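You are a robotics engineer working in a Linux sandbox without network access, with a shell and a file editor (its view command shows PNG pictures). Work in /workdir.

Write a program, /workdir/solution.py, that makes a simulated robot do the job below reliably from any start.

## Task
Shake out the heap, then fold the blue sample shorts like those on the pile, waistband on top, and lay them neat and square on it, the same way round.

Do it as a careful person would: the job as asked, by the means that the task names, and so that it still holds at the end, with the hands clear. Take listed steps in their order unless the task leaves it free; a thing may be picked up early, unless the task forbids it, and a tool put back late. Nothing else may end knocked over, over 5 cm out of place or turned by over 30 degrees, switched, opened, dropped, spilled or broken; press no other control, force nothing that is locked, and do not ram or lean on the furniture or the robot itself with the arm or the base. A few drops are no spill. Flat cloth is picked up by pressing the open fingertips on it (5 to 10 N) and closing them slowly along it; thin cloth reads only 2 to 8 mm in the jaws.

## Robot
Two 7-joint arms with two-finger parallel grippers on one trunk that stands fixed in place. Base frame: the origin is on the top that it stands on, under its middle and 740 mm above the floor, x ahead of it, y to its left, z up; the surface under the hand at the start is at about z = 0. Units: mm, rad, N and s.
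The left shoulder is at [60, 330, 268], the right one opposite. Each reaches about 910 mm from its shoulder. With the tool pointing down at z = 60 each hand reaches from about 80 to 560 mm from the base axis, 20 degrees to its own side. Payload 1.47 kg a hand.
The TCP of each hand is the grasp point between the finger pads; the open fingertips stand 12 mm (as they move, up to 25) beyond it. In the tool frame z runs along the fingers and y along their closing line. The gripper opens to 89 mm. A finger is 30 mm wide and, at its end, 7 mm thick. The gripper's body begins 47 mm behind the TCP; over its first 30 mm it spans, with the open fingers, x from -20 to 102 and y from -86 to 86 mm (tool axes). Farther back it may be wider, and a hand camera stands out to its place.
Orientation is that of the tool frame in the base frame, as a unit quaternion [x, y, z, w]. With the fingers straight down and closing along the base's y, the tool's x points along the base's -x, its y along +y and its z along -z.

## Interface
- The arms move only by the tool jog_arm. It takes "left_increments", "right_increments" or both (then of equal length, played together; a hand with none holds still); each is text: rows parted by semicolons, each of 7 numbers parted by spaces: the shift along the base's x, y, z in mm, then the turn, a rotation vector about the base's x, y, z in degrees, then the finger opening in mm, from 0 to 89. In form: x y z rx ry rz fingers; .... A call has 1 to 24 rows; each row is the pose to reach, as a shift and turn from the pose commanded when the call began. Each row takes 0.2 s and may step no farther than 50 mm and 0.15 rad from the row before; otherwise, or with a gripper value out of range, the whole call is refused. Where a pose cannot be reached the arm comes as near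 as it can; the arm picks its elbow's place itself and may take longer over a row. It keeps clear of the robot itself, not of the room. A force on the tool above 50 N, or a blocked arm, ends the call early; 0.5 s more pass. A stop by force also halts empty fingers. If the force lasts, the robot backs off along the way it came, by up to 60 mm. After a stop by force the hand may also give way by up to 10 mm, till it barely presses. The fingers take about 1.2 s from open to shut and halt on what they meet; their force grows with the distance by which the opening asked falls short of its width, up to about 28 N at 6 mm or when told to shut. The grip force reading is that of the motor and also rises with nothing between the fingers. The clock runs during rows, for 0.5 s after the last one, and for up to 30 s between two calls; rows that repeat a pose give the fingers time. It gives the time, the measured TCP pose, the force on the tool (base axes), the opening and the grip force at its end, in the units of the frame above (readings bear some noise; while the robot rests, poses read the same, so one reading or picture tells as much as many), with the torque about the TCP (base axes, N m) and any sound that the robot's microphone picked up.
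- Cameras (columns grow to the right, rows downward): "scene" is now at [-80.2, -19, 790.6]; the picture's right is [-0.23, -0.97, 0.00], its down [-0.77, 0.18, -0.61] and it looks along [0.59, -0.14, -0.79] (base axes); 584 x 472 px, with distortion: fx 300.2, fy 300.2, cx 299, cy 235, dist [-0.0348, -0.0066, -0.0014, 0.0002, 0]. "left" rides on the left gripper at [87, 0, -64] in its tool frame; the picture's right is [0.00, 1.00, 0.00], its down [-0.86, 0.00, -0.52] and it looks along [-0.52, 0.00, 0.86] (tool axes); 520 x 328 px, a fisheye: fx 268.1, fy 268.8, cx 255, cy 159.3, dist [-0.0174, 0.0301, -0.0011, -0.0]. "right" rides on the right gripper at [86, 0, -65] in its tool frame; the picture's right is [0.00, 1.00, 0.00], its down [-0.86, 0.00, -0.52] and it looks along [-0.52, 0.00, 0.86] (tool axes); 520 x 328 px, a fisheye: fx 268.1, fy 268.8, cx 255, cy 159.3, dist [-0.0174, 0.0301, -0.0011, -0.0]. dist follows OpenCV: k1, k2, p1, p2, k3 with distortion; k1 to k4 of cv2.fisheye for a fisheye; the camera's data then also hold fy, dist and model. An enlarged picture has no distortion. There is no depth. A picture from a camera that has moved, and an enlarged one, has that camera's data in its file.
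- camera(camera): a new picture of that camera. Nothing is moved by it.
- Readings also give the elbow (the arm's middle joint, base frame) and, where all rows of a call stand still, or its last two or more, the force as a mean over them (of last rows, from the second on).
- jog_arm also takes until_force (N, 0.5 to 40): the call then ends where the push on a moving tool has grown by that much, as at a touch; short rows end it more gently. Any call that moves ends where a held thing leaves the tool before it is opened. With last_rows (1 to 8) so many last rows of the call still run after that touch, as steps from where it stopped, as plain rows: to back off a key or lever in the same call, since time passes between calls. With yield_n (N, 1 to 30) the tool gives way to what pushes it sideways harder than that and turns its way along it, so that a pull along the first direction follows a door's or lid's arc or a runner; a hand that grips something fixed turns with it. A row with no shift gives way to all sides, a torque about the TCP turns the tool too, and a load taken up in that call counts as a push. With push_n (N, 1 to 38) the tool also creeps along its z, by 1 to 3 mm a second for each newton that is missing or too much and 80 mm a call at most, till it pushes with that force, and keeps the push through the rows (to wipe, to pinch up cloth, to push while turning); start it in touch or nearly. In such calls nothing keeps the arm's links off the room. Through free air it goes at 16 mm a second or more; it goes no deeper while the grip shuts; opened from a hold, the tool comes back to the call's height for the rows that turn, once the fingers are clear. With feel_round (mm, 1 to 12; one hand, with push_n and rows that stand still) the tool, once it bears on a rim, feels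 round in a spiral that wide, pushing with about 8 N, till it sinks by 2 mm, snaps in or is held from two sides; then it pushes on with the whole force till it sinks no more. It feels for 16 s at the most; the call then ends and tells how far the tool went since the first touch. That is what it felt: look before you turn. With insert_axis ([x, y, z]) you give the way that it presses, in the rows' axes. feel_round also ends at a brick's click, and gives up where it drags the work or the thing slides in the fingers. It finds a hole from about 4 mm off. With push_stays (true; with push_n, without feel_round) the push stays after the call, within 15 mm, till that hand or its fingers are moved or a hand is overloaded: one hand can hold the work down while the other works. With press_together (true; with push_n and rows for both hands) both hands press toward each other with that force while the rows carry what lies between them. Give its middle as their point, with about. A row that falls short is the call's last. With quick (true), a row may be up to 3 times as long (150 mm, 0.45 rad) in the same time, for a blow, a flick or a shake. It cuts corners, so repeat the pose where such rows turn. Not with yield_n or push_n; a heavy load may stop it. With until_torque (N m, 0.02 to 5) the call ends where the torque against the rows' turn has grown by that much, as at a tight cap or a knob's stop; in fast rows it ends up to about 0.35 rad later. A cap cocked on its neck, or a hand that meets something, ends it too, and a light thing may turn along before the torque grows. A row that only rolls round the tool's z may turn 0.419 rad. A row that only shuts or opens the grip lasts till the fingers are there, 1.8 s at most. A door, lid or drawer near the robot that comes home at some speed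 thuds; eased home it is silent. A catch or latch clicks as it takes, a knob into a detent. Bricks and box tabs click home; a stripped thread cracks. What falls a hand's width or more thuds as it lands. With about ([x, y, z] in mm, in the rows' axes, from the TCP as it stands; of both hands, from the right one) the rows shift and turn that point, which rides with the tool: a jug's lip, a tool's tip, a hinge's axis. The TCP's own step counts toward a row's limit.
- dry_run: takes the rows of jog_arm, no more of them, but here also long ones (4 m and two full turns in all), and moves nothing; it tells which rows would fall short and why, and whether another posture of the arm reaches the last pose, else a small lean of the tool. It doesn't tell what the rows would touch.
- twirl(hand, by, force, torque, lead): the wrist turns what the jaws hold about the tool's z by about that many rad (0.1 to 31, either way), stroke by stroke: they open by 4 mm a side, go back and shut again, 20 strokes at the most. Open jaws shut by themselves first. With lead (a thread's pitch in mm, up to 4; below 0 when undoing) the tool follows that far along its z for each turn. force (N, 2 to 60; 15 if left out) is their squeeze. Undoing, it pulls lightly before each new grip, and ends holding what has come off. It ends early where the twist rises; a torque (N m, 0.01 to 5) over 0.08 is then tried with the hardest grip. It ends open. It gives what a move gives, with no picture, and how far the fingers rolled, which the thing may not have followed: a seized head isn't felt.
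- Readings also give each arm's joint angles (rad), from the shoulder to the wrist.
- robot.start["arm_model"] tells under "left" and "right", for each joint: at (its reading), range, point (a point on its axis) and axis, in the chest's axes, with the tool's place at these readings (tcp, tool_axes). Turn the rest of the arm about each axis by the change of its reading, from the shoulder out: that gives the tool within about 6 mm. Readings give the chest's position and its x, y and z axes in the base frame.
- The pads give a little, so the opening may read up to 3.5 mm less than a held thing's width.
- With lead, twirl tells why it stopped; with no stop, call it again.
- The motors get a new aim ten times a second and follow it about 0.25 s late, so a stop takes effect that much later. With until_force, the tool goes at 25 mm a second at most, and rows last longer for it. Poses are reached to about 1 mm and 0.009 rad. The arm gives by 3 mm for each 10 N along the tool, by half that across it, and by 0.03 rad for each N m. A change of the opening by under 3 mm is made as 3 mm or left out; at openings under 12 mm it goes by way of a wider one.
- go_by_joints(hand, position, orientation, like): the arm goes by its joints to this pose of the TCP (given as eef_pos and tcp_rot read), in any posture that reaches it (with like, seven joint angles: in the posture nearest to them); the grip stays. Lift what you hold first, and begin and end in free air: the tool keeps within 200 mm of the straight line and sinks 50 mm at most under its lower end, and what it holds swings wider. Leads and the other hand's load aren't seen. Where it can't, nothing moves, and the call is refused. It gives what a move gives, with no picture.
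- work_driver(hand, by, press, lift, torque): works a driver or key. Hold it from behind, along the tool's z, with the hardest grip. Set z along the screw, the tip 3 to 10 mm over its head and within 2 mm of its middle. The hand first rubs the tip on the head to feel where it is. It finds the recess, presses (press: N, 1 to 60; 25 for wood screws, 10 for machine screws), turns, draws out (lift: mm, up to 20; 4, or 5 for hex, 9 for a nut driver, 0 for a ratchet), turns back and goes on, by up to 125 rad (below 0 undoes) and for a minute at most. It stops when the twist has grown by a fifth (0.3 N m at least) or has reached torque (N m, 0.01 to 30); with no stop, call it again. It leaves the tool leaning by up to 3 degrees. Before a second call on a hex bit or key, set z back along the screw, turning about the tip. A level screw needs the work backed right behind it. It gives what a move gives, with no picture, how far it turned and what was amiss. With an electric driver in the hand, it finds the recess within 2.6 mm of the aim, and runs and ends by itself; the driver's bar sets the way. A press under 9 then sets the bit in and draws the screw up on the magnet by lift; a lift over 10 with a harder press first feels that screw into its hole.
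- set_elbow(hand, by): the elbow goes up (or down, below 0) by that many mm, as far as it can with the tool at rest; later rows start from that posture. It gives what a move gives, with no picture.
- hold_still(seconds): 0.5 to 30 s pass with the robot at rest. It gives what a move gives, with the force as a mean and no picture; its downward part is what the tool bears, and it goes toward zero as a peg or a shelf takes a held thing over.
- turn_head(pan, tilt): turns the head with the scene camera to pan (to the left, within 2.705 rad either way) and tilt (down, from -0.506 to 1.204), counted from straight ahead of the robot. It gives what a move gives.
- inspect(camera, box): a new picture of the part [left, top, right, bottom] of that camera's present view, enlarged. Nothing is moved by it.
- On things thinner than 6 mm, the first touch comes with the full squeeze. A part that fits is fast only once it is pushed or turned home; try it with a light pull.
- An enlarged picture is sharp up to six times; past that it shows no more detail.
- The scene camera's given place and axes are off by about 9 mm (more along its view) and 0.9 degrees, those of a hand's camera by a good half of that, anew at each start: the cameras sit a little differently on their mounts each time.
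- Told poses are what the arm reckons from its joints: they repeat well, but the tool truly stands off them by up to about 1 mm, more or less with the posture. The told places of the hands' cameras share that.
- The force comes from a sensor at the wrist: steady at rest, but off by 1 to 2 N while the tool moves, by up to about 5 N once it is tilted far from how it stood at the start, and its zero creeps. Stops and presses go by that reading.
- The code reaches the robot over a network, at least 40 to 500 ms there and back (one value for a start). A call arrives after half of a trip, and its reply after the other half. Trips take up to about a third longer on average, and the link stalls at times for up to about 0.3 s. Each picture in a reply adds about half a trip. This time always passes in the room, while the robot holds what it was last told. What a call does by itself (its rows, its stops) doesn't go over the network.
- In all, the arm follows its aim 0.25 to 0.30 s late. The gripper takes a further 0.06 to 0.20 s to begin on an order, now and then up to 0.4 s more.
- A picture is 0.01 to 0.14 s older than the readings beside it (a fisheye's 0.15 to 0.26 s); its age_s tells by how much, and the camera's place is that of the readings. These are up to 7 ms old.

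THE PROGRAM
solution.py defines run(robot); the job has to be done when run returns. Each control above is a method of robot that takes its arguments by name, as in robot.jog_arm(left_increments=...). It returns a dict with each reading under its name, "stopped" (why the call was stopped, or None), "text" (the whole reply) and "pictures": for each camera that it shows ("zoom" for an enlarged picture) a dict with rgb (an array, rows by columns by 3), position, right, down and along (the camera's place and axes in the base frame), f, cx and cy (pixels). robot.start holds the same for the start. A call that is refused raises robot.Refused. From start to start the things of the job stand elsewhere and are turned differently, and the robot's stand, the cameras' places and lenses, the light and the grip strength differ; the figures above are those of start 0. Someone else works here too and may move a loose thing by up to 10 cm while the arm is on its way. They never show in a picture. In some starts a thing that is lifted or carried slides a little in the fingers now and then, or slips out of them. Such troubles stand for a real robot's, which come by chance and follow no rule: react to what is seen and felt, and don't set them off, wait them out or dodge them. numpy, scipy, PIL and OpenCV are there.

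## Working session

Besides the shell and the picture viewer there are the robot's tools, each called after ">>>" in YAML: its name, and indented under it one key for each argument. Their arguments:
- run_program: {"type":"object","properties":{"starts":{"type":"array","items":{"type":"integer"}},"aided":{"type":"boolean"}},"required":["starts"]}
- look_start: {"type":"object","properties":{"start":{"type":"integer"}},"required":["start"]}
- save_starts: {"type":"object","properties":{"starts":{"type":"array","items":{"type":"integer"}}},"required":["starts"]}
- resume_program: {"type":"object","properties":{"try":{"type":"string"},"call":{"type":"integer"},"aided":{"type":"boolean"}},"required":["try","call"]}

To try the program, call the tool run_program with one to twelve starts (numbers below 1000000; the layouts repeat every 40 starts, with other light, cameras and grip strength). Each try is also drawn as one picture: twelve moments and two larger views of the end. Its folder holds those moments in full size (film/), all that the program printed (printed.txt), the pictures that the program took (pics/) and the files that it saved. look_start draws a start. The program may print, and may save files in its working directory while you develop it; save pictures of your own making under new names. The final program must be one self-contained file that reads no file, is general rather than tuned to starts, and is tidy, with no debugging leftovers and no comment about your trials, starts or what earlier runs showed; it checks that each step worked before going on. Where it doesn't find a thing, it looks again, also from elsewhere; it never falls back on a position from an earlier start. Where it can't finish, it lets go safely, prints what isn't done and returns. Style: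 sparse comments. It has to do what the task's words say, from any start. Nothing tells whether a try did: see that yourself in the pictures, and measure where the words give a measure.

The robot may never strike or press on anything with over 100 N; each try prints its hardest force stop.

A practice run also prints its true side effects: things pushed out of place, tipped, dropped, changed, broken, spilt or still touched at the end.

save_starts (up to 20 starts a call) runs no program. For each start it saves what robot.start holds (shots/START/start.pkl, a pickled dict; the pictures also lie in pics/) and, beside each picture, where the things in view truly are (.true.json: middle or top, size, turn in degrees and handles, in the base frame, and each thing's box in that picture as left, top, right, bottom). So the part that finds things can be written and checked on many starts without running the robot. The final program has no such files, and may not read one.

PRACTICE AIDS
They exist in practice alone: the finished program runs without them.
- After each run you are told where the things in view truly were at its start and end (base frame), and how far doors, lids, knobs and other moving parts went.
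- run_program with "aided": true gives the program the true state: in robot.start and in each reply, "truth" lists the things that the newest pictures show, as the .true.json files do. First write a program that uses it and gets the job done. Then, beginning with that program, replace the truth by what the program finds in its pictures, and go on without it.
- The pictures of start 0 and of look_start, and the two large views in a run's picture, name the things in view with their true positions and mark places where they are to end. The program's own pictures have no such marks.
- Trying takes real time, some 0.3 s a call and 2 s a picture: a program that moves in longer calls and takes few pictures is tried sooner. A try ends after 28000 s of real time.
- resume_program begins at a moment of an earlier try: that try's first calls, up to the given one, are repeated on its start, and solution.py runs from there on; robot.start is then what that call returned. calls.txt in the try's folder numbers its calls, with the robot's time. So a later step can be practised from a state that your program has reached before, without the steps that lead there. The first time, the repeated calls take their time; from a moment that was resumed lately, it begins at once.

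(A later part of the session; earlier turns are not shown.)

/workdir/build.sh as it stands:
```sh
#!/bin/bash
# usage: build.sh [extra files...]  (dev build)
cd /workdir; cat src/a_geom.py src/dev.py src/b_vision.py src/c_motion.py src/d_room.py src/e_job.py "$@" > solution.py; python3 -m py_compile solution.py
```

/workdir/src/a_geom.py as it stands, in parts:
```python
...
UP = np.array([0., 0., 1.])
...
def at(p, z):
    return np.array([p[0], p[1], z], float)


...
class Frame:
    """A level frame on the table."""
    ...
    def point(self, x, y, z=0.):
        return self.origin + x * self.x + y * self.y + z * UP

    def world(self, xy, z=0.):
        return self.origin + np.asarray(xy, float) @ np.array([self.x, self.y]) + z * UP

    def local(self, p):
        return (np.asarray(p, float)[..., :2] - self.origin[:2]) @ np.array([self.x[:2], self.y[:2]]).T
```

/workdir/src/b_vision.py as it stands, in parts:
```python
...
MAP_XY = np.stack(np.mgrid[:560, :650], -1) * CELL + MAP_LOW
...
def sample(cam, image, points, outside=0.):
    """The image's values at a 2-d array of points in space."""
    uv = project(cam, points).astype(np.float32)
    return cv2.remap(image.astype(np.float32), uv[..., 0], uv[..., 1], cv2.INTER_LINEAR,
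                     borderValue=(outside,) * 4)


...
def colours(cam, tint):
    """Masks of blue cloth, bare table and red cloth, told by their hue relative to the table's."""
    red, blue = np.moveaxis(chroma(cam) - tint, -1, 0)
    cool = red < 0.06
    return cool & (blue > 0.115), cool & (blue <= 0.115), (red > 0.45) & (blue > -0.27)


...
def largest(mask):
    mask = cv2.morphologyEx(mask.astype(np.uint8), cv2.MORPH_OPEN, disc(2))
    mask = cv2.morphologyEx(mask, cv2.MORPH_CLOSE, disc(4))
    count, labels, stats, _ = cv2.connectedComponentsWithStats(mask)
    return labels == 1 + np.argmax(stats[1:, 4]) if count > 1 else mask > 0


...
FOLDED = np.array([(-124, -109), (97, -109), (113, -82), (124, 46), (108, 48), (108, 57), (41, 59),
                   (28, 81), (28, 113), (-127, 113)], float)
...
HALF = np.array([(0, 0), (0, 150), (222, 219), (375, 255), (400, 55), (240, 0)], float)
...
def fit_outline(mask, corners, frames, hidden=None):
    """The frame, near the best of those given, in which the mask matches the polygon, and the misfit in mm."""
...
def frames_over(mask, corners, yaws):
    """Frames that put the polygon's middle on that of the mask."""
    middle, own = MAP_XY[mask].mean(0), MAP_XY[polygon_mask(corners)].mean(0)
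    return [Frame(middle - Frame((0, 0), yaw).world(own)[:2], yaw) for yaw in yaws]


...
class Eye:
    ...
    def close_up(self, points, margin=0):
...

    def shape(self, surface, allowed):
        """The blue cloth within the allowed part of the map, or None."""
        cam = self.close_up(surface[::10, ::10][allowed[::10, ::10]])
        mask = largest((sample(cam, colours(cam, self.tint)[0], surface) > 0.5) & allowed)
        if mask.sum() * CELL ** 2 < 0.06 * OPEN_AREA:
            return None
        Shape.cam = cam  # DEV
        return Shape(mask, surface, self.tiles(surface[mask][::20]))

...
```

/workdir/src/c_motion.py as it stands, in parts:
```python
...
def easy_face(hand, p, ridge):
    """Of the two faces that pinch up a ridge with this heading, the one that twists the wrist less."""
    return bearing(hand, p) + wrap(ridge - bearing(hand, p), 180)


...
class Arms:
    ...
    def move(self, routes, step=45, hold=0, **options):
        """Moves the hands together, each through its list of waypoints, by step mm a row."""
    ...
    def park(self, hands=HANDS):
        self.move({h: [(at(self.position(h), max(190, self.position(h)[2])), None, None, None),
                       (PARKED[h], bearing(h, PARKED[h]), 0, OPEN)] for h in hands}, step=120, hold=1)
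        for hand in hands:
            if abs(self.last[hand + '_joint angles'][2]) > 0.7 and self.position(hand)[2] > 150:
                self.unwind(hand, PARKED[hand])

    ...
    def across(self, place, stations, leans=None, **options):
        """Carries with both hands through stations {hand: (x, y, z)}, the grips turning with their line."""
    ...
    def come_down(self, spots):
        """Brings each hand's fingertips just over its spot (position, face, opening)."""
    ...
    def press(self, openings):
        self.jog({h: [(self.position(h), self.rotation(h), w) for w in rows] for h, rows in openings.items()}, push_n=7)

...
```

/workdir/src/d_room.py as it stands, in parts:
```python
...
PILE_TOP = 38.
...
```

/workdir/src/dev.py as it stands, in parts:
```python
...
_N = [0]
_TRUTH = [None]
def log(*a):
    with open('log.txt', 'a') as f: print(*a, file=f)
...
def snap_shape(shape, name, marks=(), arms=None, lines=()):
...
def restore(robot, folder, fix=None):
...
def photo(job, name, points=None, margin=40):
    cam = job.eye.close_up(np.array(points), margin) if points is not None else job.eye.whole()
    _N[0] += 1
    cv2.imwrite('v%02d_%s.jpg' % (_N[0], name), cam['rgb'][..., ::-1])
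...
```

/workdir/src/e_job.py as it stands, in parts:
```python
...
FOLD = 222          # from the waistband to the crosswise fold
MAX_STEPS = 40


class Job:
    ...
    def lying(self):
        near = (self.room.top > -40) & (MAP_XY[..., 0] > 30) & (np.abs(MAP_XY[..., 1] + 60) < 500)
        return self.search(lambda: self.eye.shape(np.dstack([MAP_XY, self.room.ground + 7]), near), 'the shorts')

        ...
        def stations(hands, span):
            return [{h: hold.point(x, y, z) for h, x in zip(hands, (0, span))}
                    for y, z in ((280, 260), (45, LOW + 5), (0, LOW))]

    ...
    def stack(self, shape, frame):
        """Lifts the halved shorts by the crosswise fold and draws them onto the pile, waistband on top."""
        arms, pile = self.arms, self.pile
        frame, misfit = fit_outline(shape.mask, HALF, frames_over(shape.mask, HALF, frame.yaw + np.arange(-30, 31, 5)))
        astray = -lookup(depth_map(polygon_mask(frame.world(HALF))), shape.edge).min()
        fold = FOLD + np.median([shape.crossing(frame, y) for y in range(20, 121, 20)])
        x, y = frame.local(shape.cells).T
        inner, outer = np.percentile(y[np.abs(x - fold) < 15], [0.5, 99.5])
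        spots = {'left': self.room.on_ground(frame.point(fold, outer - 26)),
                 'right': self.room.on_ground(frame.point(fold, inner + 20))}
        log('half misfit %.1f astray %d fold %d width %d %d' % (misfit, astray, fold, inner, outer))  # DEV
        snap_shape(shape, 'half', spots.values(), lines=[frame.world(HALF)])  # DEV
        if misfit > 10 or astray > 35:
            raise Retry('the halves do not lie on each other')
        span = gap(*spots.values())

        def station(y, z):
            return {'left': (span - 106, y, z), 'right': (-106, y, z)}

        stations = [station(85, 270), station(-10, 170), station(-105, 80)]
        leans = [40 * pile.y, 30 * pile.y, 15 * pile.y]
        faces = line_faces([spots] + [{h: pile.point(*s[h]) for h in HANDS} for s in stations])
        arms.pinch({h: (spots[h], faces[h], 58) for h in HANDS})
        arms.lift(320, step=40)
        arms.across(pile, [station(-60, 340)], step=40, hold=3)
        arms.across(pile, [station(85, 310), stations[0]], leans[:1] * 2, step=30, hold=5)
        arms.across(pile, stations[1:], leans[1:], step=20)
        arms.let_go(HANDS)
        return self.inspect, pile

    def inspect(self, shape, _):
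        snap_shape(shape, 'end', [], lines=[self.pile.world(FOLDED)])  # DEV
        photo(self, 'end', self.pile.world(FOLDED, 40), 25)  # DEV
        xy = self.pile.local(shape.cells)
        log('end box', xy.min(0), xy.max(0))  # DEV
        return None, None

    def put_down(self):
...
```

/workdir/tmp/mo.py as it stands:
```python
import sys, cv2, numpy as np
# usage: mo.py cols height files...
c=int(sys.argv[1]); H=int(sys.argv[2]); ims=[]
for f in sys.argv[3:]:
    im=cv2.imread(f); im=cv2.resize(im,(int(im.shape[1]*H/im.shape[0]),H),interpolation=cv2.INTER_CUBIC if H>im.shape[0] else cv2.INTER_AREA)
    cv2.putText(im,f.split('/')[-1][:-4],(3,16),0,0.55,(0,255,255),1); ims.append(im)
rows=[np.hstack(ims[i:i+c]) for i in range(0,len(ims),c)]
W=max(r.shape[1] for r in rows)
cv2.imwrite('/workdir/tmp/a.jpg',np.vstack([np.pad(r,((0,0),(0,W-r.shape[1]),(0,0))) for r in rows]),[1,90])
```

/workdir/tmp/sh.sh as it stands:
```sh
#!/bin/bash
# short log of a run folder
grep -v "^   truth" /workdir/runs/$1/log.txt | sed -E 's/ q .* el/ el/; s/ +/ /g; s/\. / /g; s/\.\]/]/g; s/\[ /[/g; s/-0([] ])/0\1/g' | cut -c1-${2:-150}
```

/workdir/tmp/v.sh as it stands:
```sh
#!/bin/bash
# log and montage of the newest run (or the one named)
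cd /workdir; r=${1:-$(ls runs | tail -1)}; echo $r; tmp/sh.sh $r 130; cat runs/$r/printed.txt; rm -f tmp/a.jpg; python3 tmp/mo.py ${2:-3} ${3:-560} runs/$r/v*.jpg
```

View /workdir/tmp/a.jpg

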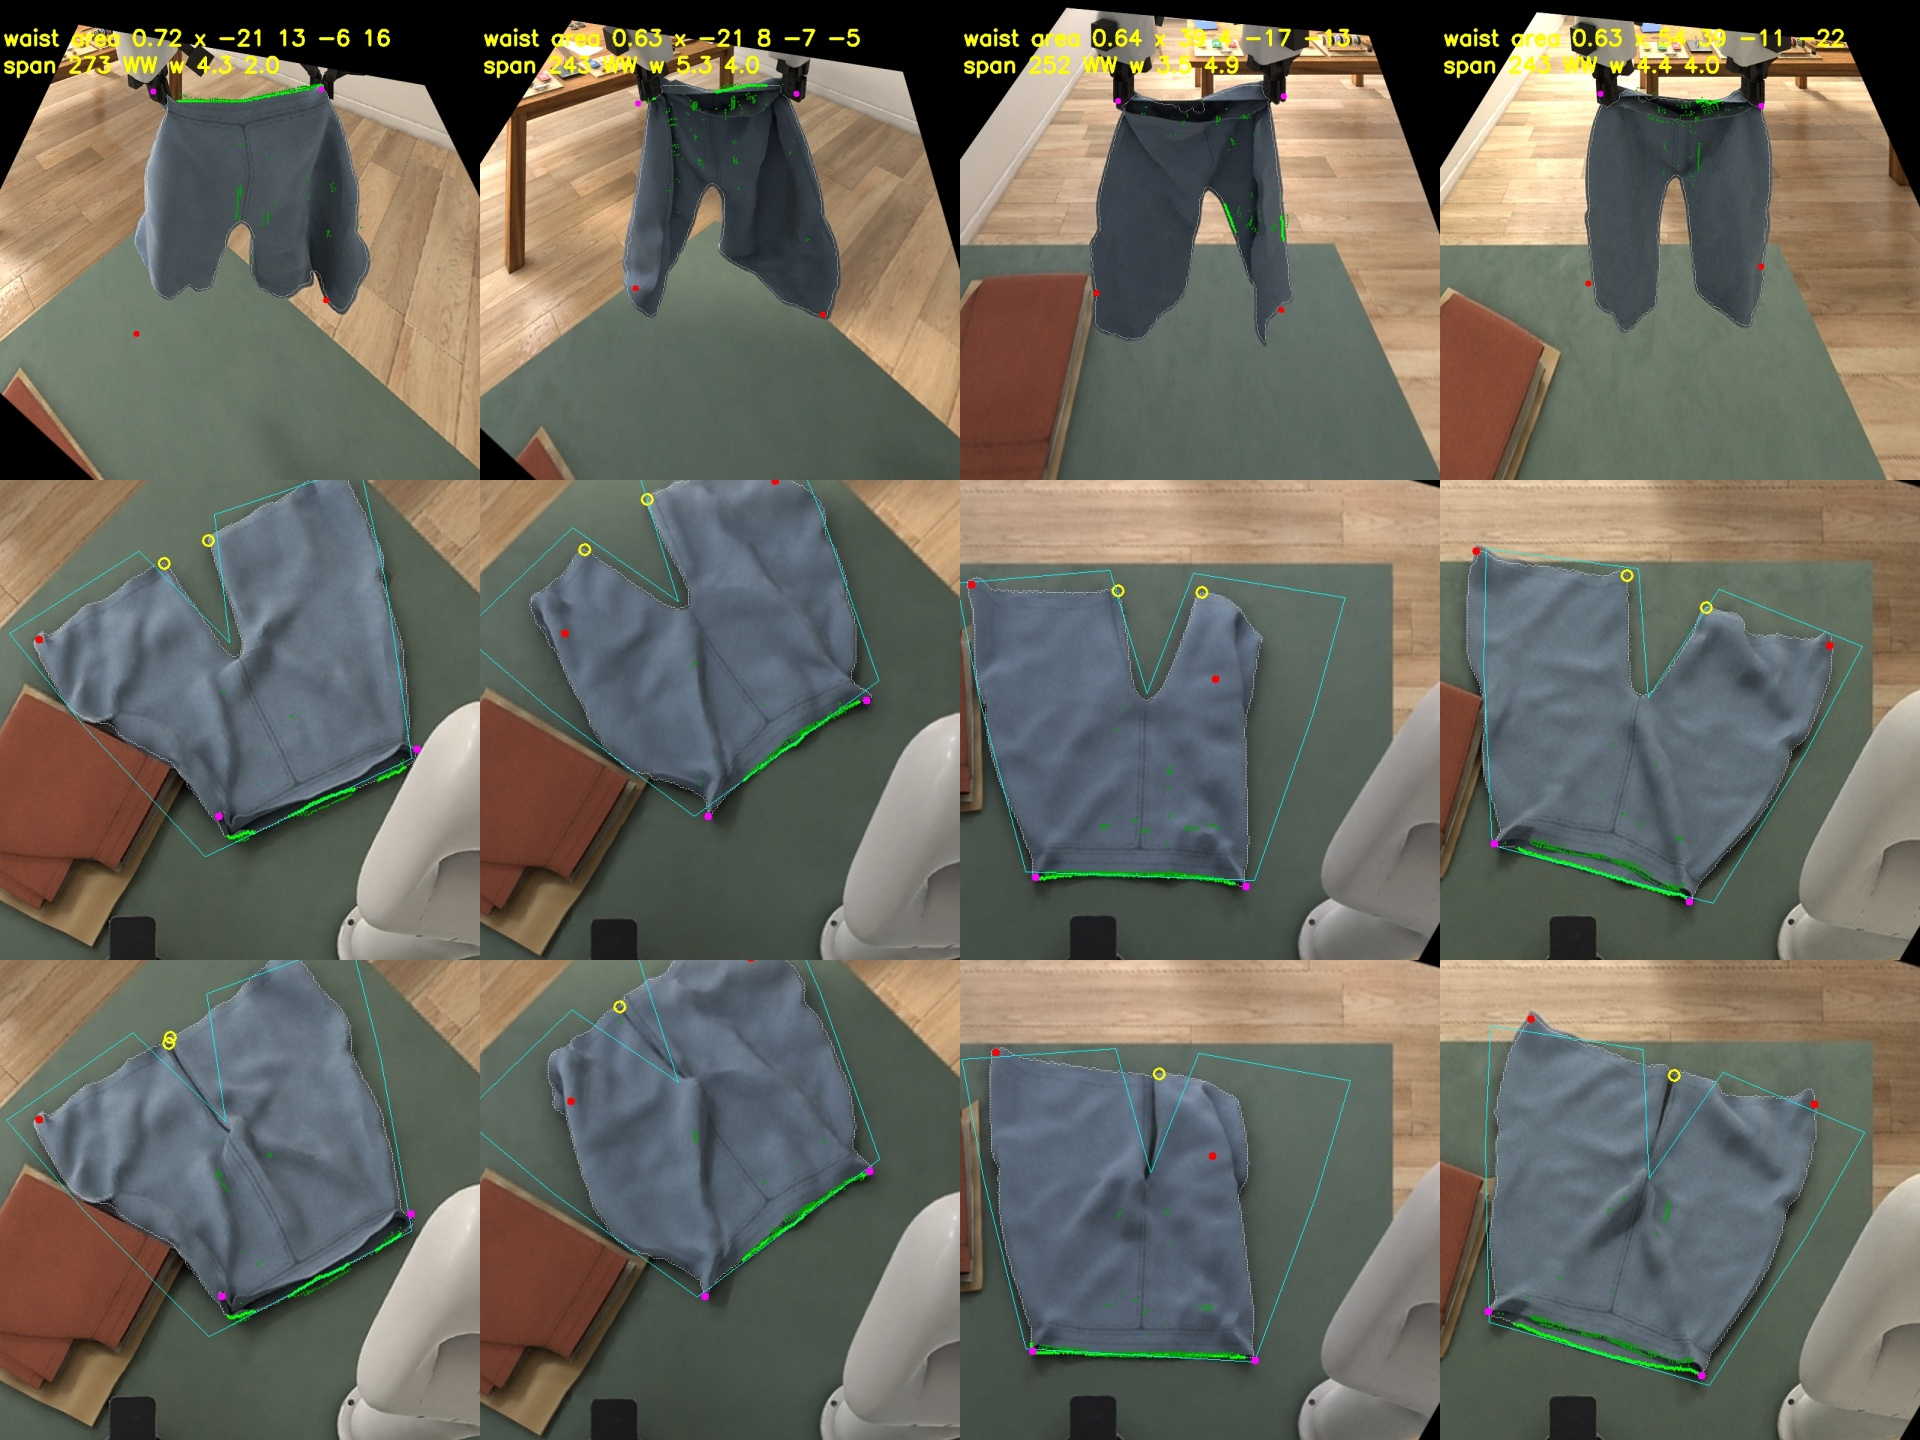

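```bash
cd /workdir && ls runs/025_start0 runs/025_start0/film | head -60; python3 -c "
import cv2
im=cv2.imread('runs/025_start0/film.png'); print(im.shape)"; cat runs/024_start0/calls.txt | cut -c1-80 | tail -32; python3 - <<'E'
import json,glob
f=glob.glob('/workdir/shots/0/pics/*scene*.true.json')[0]
print(open(f).read()[:2500])
E
```

```text
runs/025_start0:
calls.txt
film
film.png
job.pkl
log.txt
pics
printed.txt
solution.py
v01_lie.jpg
v01_lie.pkl
v02_hang.jpg
v02_hang.pkl
v03_lie.jpg
v03_lie.pkl
v04_waist.jpg
v04_waist.pkl
v05_open.jpg
v05_open.pkl
v06_open.jpg
v06_open.pkl
v07_half.jpg
v07_half.pkl
v08_end.jpg
v08_end.pkl
v09_end.jpg

runs/025_start0/film:
00_0s.png
01_16s.png
02_21s.png
03_42s.png
04_60s.png
05_74s.png
06_86s.png
07_107s.png
08_120s.png
09_150s.png
10_164s.png
11_183s.png
(1000, 1280, 3)
72 112.9 s inspect
73 112.9 s inspect
74 116.1 s jog_arm
75 117.3 s jog_arm
76 127.3 s jog_arm
77 129.0 s jog_arm
78 131.2 s jog_arm
79 132.9 s jog_arm
80 134.1 s jog_arm
81 135.0 s jog_arm
82 137.3 s jog_arm
83 139.5 s jog_arm
84 143.1 s jog_arm
85 146.2 s jog_arm
86 148.7 s jog_arm
87 148.7 s inspect
88 148.8 s inspect
89 151.2 s jog_arm
90 152.2 s jog_arm
91 157.5 s jog_arm
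92 159.9 s jog_arm
93 162.8 s jog_arm
94 162.9 s inspect
95 165.1 s jog_arm
96 165.2 s inspect
97 168.3 s jog_arm
98 171.7 s jog_arm
99 173.9 s jog_arm
100 176.3 s jog_arm
101 176.3 s inspect
102 176.5 s inspect
103 176.8 s inspect
{"time_s": 0.0, "things": [{"name": "blue sample shorts", "centre": [486.0, -188.0, 32.0], "corners": [[540.0, -95.0, 9.0], [365.0, -119.0, 14.0], [476.0, -296.0, 73.0], [583.0, -251.0, 6.0]], "top_z": 105.0, "own_corners": [[429.0, -188.0, 1.0], [538.0, -258.0, 2.0], [548.0, -199.0, 2.0], [459.0, -96.0, 1.0]], "lies_open": 0.23, "neck": [565.0, -115.0, 4.0], "box": [275, 206, 342, 272]}, {"name": "folded shorts", "centre": [239.0, 113.0, 30.0], "size": [259.0, 230.0, 16.0], "yaw": 153.0, "tilt": 0, "foot_top_z": [22.0, 38.0], "box": [162, 277, 275, 381]}, {"name": "folded shorts", "centre": [242.0, 105.0, 14.0], "size": [259.0, 230.0, 16.0], "yaw": 151.0, "tilt": 0, "foot_top_z": [6.0, 22.0], "box": [208, 277, 279, 381]}, {"name": "sample board", "centre": [241.0, 107.0, 3.0], "size": [280.0, 260.0, 6.0], "yaw": 152.0, "tilt": 0, "foot_top_z": [0.0, 6.0], "box": [152, 274, 285, 398]}, {"name": "graded nest leaflet", "centre": [541.0, -827.0, 120.0], "size": [380.0, 178.0, 239.0], "yaw": 135.0, "tilt": 0, "foot_top_z": [0.0, 239.0], "box": [445, 162, 514, 186]}]}
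```

```bash
cd /workdir && python3 - <<'E'
import cv2,numpy as np
ims=[cv2.imread(f'runs/025_start{s}/film.png')[480:1000] for s in (0,13)]
cv2.imwrite('tmp/a.jpg',np.vstack(ims))
E
```

```text
(no output)
```

View /workdir/tmp/a.jpg

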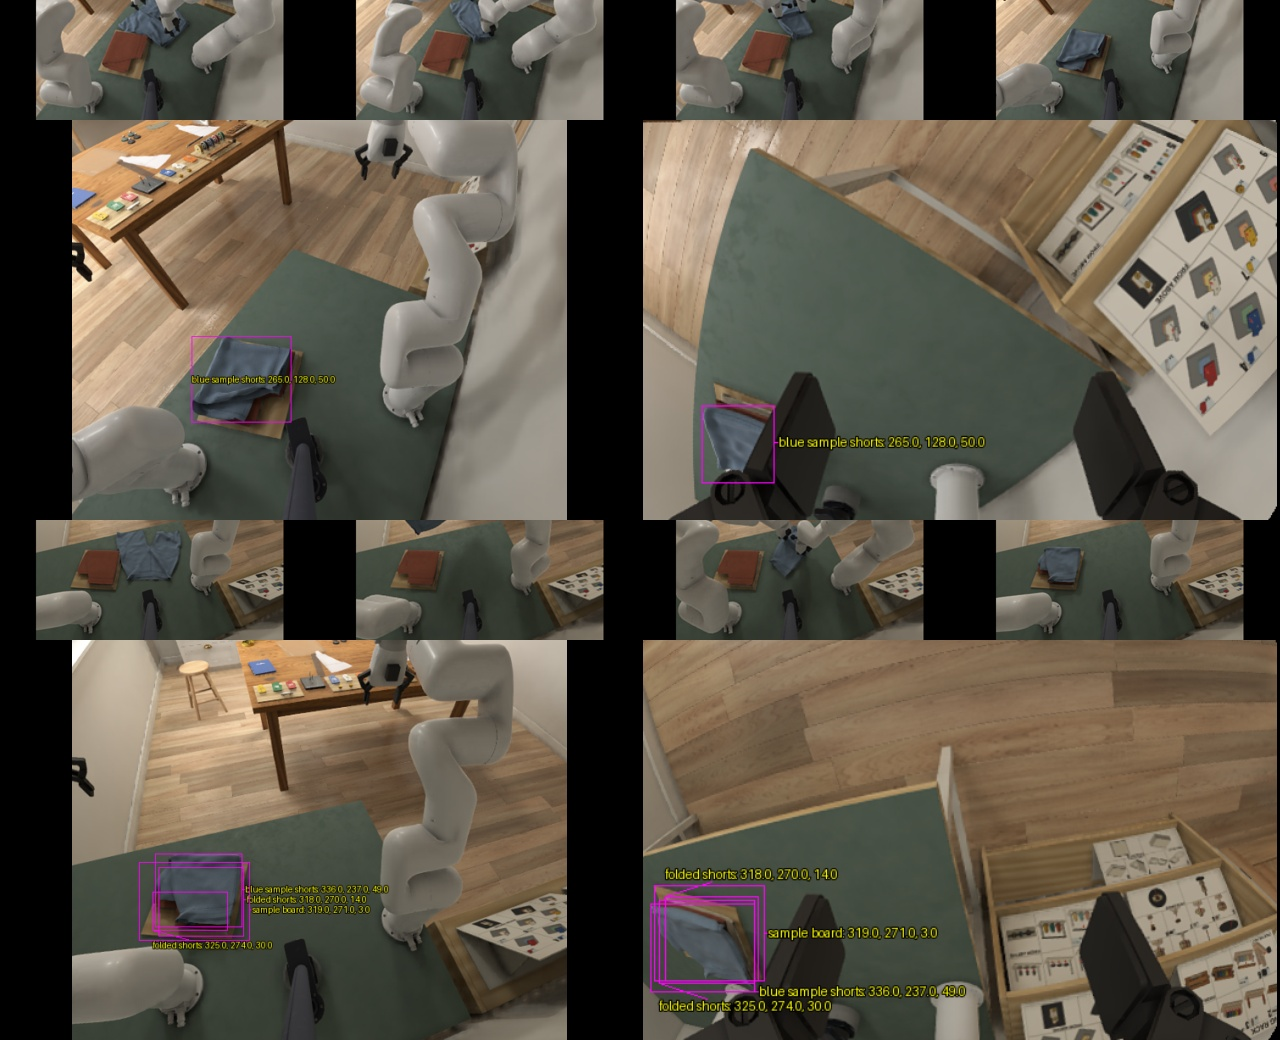

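```bash
cd /workdir && python3 - <<'E'
import re
p='src/b_vision.py'; s=open(p).read()
s=s.replace('''    def shape(self, surface, allowed):
        """The blue cloth within the allowed part of the map, or None."""
        cam = self.close_up(surface[::10, ::10][allowed[::10, ::10]])
        mask = largest((sample(cam, colours(cam, self.tint)[0], surface) > 0.5) & allowed)
''','''    def shape(self, surface, allowed, thickness=0):
        """The blue cloth within the allowed part of the map, or None."""
        cam = self.close_up(surface[::10, ::10][allowed[::10, ::10]])
        blue = colours(cam, self.tint)[0]
        for lift in {-thickness / 2, thickness / 2}:
            allowed = allowed & (sample(cam, blue, surface + lift * UP) > 0.5)
        mask = largest(allowed)
''')
open(p,'w').write(s)
p='src/e_job.py'; s=open(p).read()
s=s.replace('''MAX_STEPS = 40
''','''MAX_STEPS = 40
WAY_DOWN = ((100, 265, 40), (55, 170, 35), (-70, 78, 25), (-105, 72, 22))   # y on the pile, height, lean
''')
s=s.replace('''        stations = [station(85, 270), station(-10, 170), station(-105, 80)]
        leans = [40 * pile.y, 30 * pile.y, 15 * pile.y]
''','''        stations = [station(y, z) for y, z, _ in WAY_DOWN]
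        leans = [lean * pile.y for *_, lean in WAY_DOWN]
''')
s=s.replace('''[station(85, 310), stations[0]], leans[:1] * 2, step=30, hold=5)
        arms.across(pile, stations[1:], leans[1:], step=20)
''','''[station(WAY_DOWN[0][0], 310), stations[0]], leans[:1] * 2, step=30, hold=5)
        arms.across(pile, stations[1:], leans[1:], step=20)
''')
s=s.replace('''    def inspect(self, shape, _):
        snap_shape(shape, 'end', [], lines=[self.pile.world(FOLDED)])  # DEV
        photo(self, 'end', self.pile.world(FOLDED, 40), 25)  # DEV
        xy = self.pile.local(shape.cells)
        log('end box', xy.min(0), xy.max(0))  # DEV
        return None, None
''','''    def packet(self):
        surface = np.dstack([MAP_XY, np.full(MAP_XY.shape[:2], PILE_TOP + 15)])
        return self.eye.shape(surface, self.room.pile > -90, thickness=18)

    def inspect(self, shape, _):
        shape = self.packet()
        snap_packet(self, shape)  # DEV
        return None, None
''')
open(p,'w').write(s)
p='src/dev.py'; s=open(p).read()
s+='''

def snap_packet(job, shape, name='end'):
    pile = job.pile; g = np.stack(np.mgrid[-190:190:0.6, -190:190:0.6], -1)[::-1, ::-1].transpose(1, 0, 2)
    S = pile.world(g, 53); im = sample(shape.cam, shape.cam['rgb'], S)[::-1, :, ::-1]
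    im = np.clip(im * 170 / np.percentile(im, 85), 0, 255).astype(np.uint8).copy()
    px = lambda q: (int((190 - q[0]) / 0.6), int((190 + q[1]) / 0.6))
    cv2.polylines(im, [np.array([px(q) for q in FOLDED])], True, (255, 255, 0), 1)
    for q in pile.local(shape.edge): cv2.circle(im, px(q), 0, (255, 255, 255), -1)
    for q in pile.local(shape.waist)[::3]: cv2.circle(im, px(q), 1, (0, 200, 0), -1)
    xy = pile.local(shape.cells); t = _TRUTH[0]; text = 'box %s %s' % (xy.min(0), xy.max(0))
    log('end', text)
    if t:
        for q in pile.local(t['corners']): cv2.circle(im, px(q), 4, (0, 255, 255), -1)
        for i, q in enumerate(pile.local(t['own_corners'])): cv2.circle(im, px(q), 4, (0, 0, 255) if i < 2 else (255, 0, 255), -1)
        text += ' top %d' % t['top_z']
        f = lambda k: np.round(np.column_stack([pile.local(t[k]), np.array(t[k])[:, 2]])).astype(int).tolist()
        log('end true corners', f('corners'), 'own', f('own_corners'), 'neck', pile.local(t['neck']), 'top', t['top_z'], 'open', t['lies_open'])
    cv2.putText(im, text, (5, 50), 0, 0.8, (0, 255, 255), 2)
    _N[0] += 1
    cv2.imwrite('v%02d_%s.jpg' % (_N[0], name), im)
    import pickle
    enc = lambda c: {**c, 'rgb': cv2.imencode('.png', c['rgb'])[1]}
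    pickle.dump({'cam': enc(shape.cam), 'tiles': [enc(c) for c in shape.tiles], 'truth': t, 'surface': shape.surface[::4, ::4].astype(np.float32), 'mask': np.packbits(shape.mask), 'pile': (pile.origin, pile.yaw)}, open('v%02d_%s.pkl' % (_N[0], name), 'wb'))
def hand_photo(job, hand, name):
    r = job.robot.camera(camera=hand); _N[0] += 1
    cv2.imwrite('v%02d_%s.jpg' % (_N[0], name), r['pictures'][hand]['rgb'][..., ::-1])
'''
open(p,'w').write(s)
E
cat > tmp/x3.py <<'E'

def run(robot):
    c = robot.start['clock']
    folder, frame = ('025_start0', Frame((250, -215), 0)) if c < 170 else ('025_start13', Frame((175, 10), -60))
    job = restore(robot, folder); arms, pile = job.arms, job.pile
    job.stack(job.lying(), frame)
    job.inspect(None, None)
    # pat the fold and the waist corner
    for spots in ({'left': (80, -88), 'right': (-95, -88)}, {'left': (5, 95)}):
        sp = {h: (pile.point(*p, PILE_TOP + 25), easy_face(h, pile.point(*p), pile.yaw + 90), 40) for h, p in spots.items()}
        arms.come_down(sp)
        arms.press({h: [40] * 12 for h in sp})
        arms.park()
        job.inspect(None, None)
E
./build.sh tmp/x3.py
```

```text
(no output)
```

>>> resume_program:
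  try: "025_start0"
  call: 86
  aided: true

```text
start 0: the program ran to its end; ended at 207 s after 26 calls; force stops 0; side effects: none; picture: runs/026_start0/film.png
truly, at the start (base frame, mm): blue sample shorts middle [486.0, -188.0, 32.0], its own corners (two of the hem, then the upper outer ends) [[429.0, -188.0, 1.0], [538.0, -258.0, 2.0], [548.0, -199.0, 2.0], [459.0, -96.0, 1.0]], the middle of its top edge [565.0, -115.0, 4.0], 23% lying open; folded shorts middle [239.0, 113.0, 30.0], turned 153.0 degrees; folded shorts middle [242.0, 105.0, 14.0], turned 151.0 degrees; sample board middle [241.0, 107.0, 3.0], turned 152.0 degrees; graded nest leaflet middle [541.0, -827.0, 120.0], turned 135.0 degrees
truly, at the end (base frame, mm): blue sample shorts middle [261.0, 121.0, 47.0], its own corners (two of the hem, then the upper outer ends) [[122.0, 154.0, 44.0], [124.0, 127.0, 41.0], [174.0, 25.0, 38.0], [178.0, 39.0, 75.0]], the middle of its top edge [292.0, -35.0, 66.0], 32% lying open
```

>>> resume_program:
  try: "025_start13"
  call: 114
  aided: true

```text
start 13: the program ran to its end; ended at 254 s after 28 calls; force stops 0; side effects: none; picture: runs/027_start13/film.png
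truly, at the start (base frame, mm): blue sample shorts middle [319.0, -173.0, 28.0], its own corners (two of the hem, then the upper outer ends) [[323.0, -205.0, 1.0], [315.0, -109.0, 1.0], [326.0, -119.0, 15.0], [355.0, -142.0, 1.0]], the middle of its top edge [301.0, -93.0, 41.0], 24% lying open; folded shorts middle [325.0, 274.0, 30.0], turned 73.0 degrees; folded shorts middle [318.0, 270.0, 14.0], turned 70.0 degrees; sample board middle [319.0, 271.0, 3.0], turned 71.0 degrees
truly, at the end (base frame, mm): blue sample shorts middle [329.0, 242.0, 48.0], its own corners (two of the hem, then the upper outer ends) [[300.0, 367.0, 46.0], [321.0, 389.0, 53.0], [233.0, 325.0, 47.0], [213.0, 296.0, 42.0]], the middle of its top edge [185.0, 195.0, 56.0], 33% lying open; folded shorts middle [325.0, 274.0, 30.0], turned 73.0 degrees; folded shorts middle [318.0, 270.0, 14.0], turned 70.0 degrees; sample board middle [319.0, 271.0, 3.0], turned 71.0 degrees
```

```bash
cd /workdir; ls -lt --time-style=full-iso runs | head -4; for r in $(ls runs | tail -2); do tmp/sh.sh $r 200 | grep -v "^[lr] t"; done; python3 tmp/mo.py 3 520 $(for r in $(ls runs | tail -2); do ls runs/$r/v*_end.jpg; done)
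```

```text
total 260
drwxr-xr-x 4 agent agent 4096 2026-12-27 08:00:38.698897444 +0000 027_start13
drwxr-xr-x 4 agent agent 4096 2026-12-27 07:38:06.274832790 +0000 026_start0
drwxr-xr-x 4 agent agent 4096 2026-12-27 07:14:31.846765171 +0000 025_start4
table [811 -159 0] 135.0 789.1311678041874 pile [237 113 0] 152.00079662607055 1.3759031104653723
half misfit 4.5 astray 24 fold 224 width 1 223
twists [50, 108]
end box [-127 -120] [121 108]
end true corners [[-127, -108, 47], [109, -113, 61], [117, 40, 42], [-128, 106, 53]] own [[119, 22, 46], [106, 45, 43], [13, 108, 39], [13, 103, 73]] neck [-128 105] top 78.0 open 0.32
end box [-122 -124] [122 107]
end true corners [[-126, -112, 52], [110, -123, 46], [119, 37, 41], [-120, 106, 57]] own [[121, 18, 44], [107, 41, 41], [14, 107, 38], [18, 92, 77]] neck [-119 105] top 82.0 open 0.32
end box [-122 -124] [122 108]
end true corners [[-126, -112, 52], [110, -123, 46], [119, 37, 41], [-120, 106, 57]] own [[121, 18, 44], [107, 41, 41], [15, 107, 38], [18, 93, 75]] neck [-118 105] top 80.0 open 0.32
table [562 -386 0] 90.0 762.0 pile [323 271 0] 71.41730620567367 2.28283431958552
half misfit 6.0 astray 15 fold 224 width 1 228
twists [76, 17]
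end box [-133 -118] [110 109]
end true corners [[111, -100, 46], [113, 39, 41], [-125, 106, 56], [-131, -110, 54]] own [[84, 51, 46], [110, 39, 53], [26, 102, 56], [-15, 111, 45]] neck [-116 105] top 69.0 open 0.32
end box [-133 -116] [110 109]
end true corners [[112, -100, 45], [113, 39, 41], [-125, 106, 55], [-131, -111, 49]] own [[84, 51, 46], [111, 39, 53], [26, 102, 56], [-15, 112, 45]] neck [-116 105] top 69.0 open 0.32
end box [-132 -116] [110 110]
end true corners [[112, -100, 45], [113, 39, 41], [-126, 107, 55], [-132, -110, 49]] own [[84, 52, 46], [111, 39, 53], [23, 102, 47], [-11, 112, 42]] neck [-116 106] top 69.0 open 0.33
```

View /workdir/tmp/a.jpg

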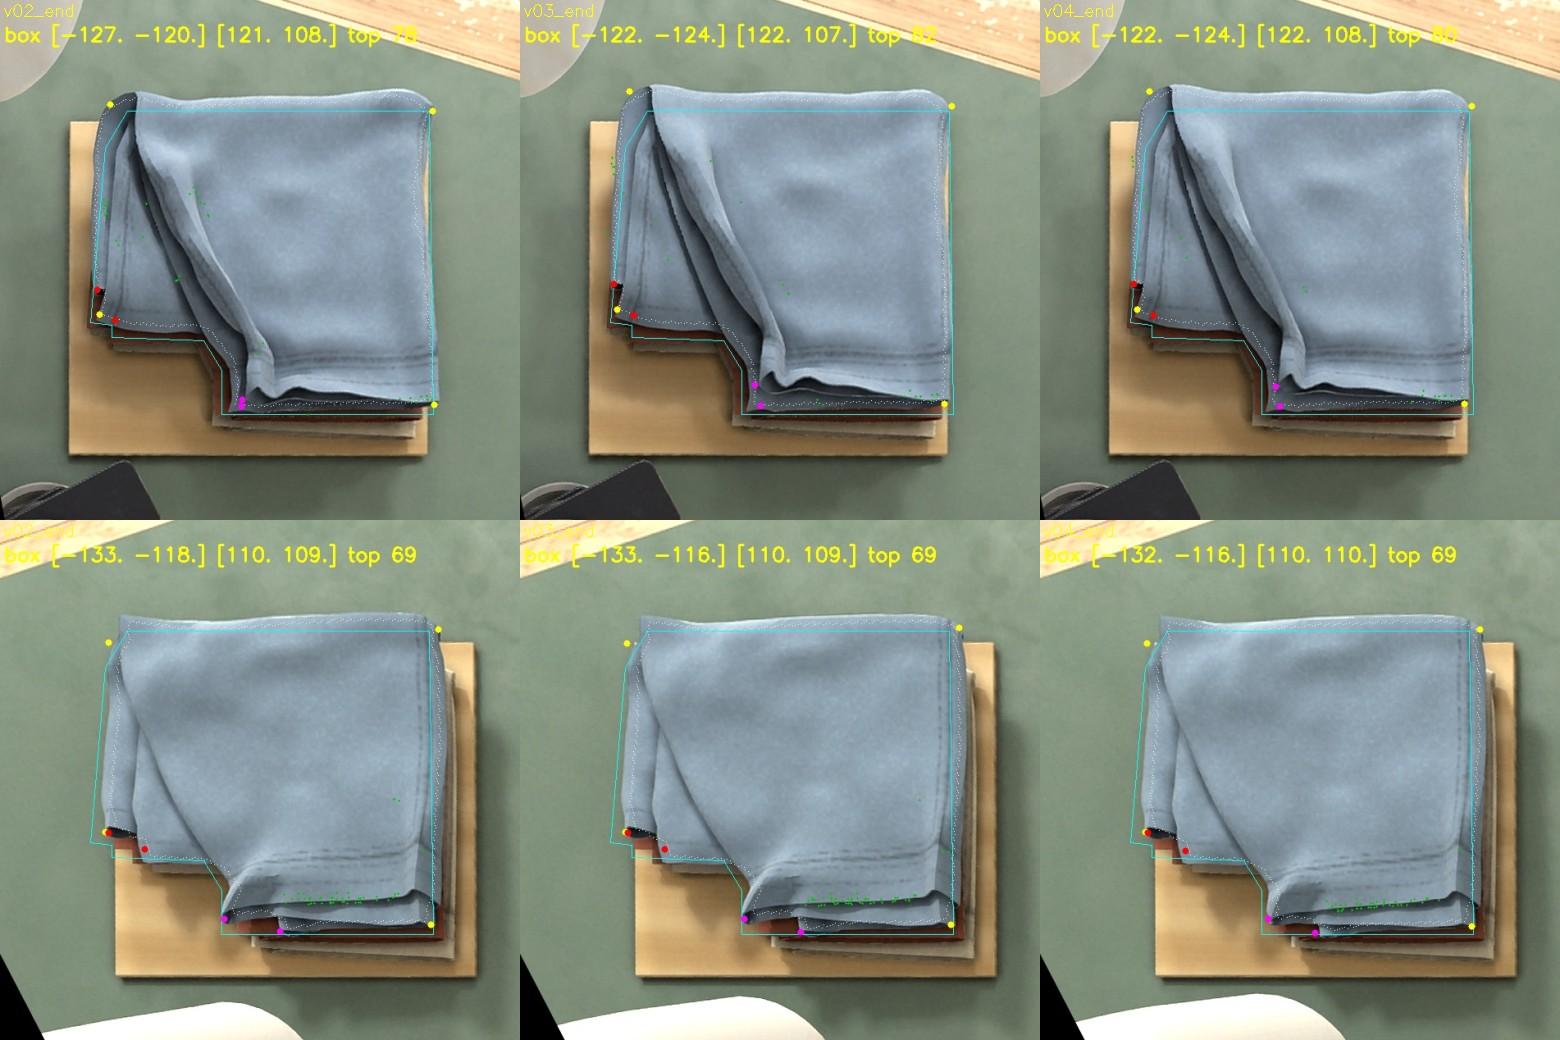

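```bash
cd /workdir && cat >> src/dev.py <<'E'
def snap_half(job, frame, name='half'):
    shape = job.lying()
    frame, misfit = fit_outline(shape.mask, HALF, frames_over(shape.mask, HALF, frame.yaw + np.arange(-30, 31, 5)))
    g = np.stack(np.mgrid[-50:450:0.9, -60:320:0.9], -1)
    im = sample(shape.cam, shape.cam['rgb'], frame.world(g, 10))[::-1, ::-1, ::-1]
    im = np.clip(im * 170 / np.percentile(im, 85), 0, 255).astype(np.uint8).copy()
    px = lambda q: (int((320 - q[1]) / 0.9), int((450 - q[0]) / 0.9))
    cv2.polylines(im, [np.array([px(q) for q in HALF])], True, (255, 255, 0), 1)
    t = _TRUTH[0]; text = 'fit %.1f' % misfit
    if t:
        for i, q in enumerate(frame.local(t['own_corners'])): cv2.circle(im, px(q), 4, (0, 0, 255) if i < 2 else (255, 0, 255), -1)
        text += ' top %d' % t['top_z']
        log('half', text, np.round(np.column_stack([frame.local(t['own_corners']), np.array(t['own_corners'])[:, 2]])).astype(int).tolist())
    cv2.putText(im, text, (5, 45), 0, 0.8, (0, 255, 255), 2)
    _N[0] += 1
    cv2.imwrite('v%02d_%s.jpg' % (_N[0], name), im)
    return shape, frame
E
cat > tmp/x3.py <<'E'

def run(robot):
    c = robot.start['clock']
    folder, frame = ('025_start0', Frame((250, -215), 0)) if c < 170 else ('025_start13', Frame((175, 10), -60))
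    job = restore(robot, folder); arms, pile = job.arms, job.pile
    shape, frame = snap_half(job, frame)
    for x, y in ((120, 187), (30, 158)):
        a, b = frame.point(x, y - 75), frame.point(x - 10, y + 15)
        arms.come_down({'left': (a, easy_face('left', a, frame.yaw + 15), 0)})
        arms.move({'left': [(at(a, 36), None, None, 0), (at(b, 35), None, None, 0)]}, step=15, hold=1)
        arms.park(['left'])
        shape, frame = snap_half(job, frame)
E
./build.sh tmp/x3.py
```

```text
(no output)
```

>>> resume_program:
  try: "025_start0"
  call: 86
  aided: true

```text
start 0: the program ran to its end; ended at 174 s after 17 calls; force stops 0; side effects: none; picture: runs/028_start0/film.png
truly, at the start (base frame, mm): blue sample shorts middle [486.0, -188.0, 32.0], its own corners (two of the hem, then the upper outer ends) [[429.0, -188.0, 1.0], [538.0, -258.0, 2.0], [548.0, -199.0, 2.0], [459.0, -96.0, 1.0]], the middle of its top edge [565.0, -115.0, 4.0], 23% lying open; folded shorts middle [239.0, 113.0, 30.0], turned 153.0 degrees; folded shorts middle [242.0, 105.0, 14.0], turned 151.0 degrees; sample board middle [241.0, 107.0, 3.0], turned 152.0 degrees; graded nest leaflet middle [541.0, -827.0, 120.0], turned 135.0 degrees
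truly, at the end (base frame, mm): blue sample shorts middle [431.0, -95.0, 8.0], its own corners (two of the hem, then the upper outer ends) [[621.0, 18.0, 13.0], [632.0, 3.0, 2.0], [256.0, -68.0, 1.0], [253.0, -22.0, 24.0]], the middle of its top edge [247.0, -158.0, 31.0], 50% lying open
```

```bash
cd /workdir; tmp/v.sh "" 4 500
```

```text
028_start0
table [811 -159 0] 135.0 789.1311678041874 pile [237 113 0] 152.00079662607055 1.3759031104653723
half fit 4.5 top 39 [[369, 237, 12], [381, 226, 2], [6, 140, 2], [11, 142, 34]]
l t159.2 [369 -108 70] err [0 0 0] face 15 [0 0] F [1 0 0] w 0.0 g 22.0 el-643 8s
l t160.2 [369 -108 38] err [1 0 0] face 15 [0 0] F [0 0 0] w 0.0 g 21.9 el-648 12s
l t162.5 [359 -18 35] err [0 0 0] face 15 [0 0] F [0 0 0] w 0.0 g 21.7 el-654 24s
l t164.8 [450 420 380] err [-1 0 0] face 13 [0 0] F [0 0 0] w 88.9 g 0.1 el-583 35s
half fit 6.3 top 38 [[368, 236, 13], [380, 222, 2], [6, 128, 1], [12, 148, 32]]
l t167.8 [277 -124 70] err [0 0 0] face 14 [0 0] F [0 0 0] w 0.0 g 21.7 el-640 41s
l t168.7 [277 -124 38] err [1 0 0] face 14 [0 0] F [0 0 0] w 0.0 g 21.3 el-641 45s
l t171.1 [270 -34 35] err [1 -3 2] face 13 [0 0] F [0 -5 3] w 0.0 g 21.3 el-644 62s
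l t173.4 [450 420 380] err [-1 3 -2] face 13 [0 0] F [0 0 0] w 88.9 g 0.1 el-584 71s
half fit 6.5 top 35 [[367, 238, 13], [379, 224, 2], [14, 110, 1], [6, 155, 24]]
```

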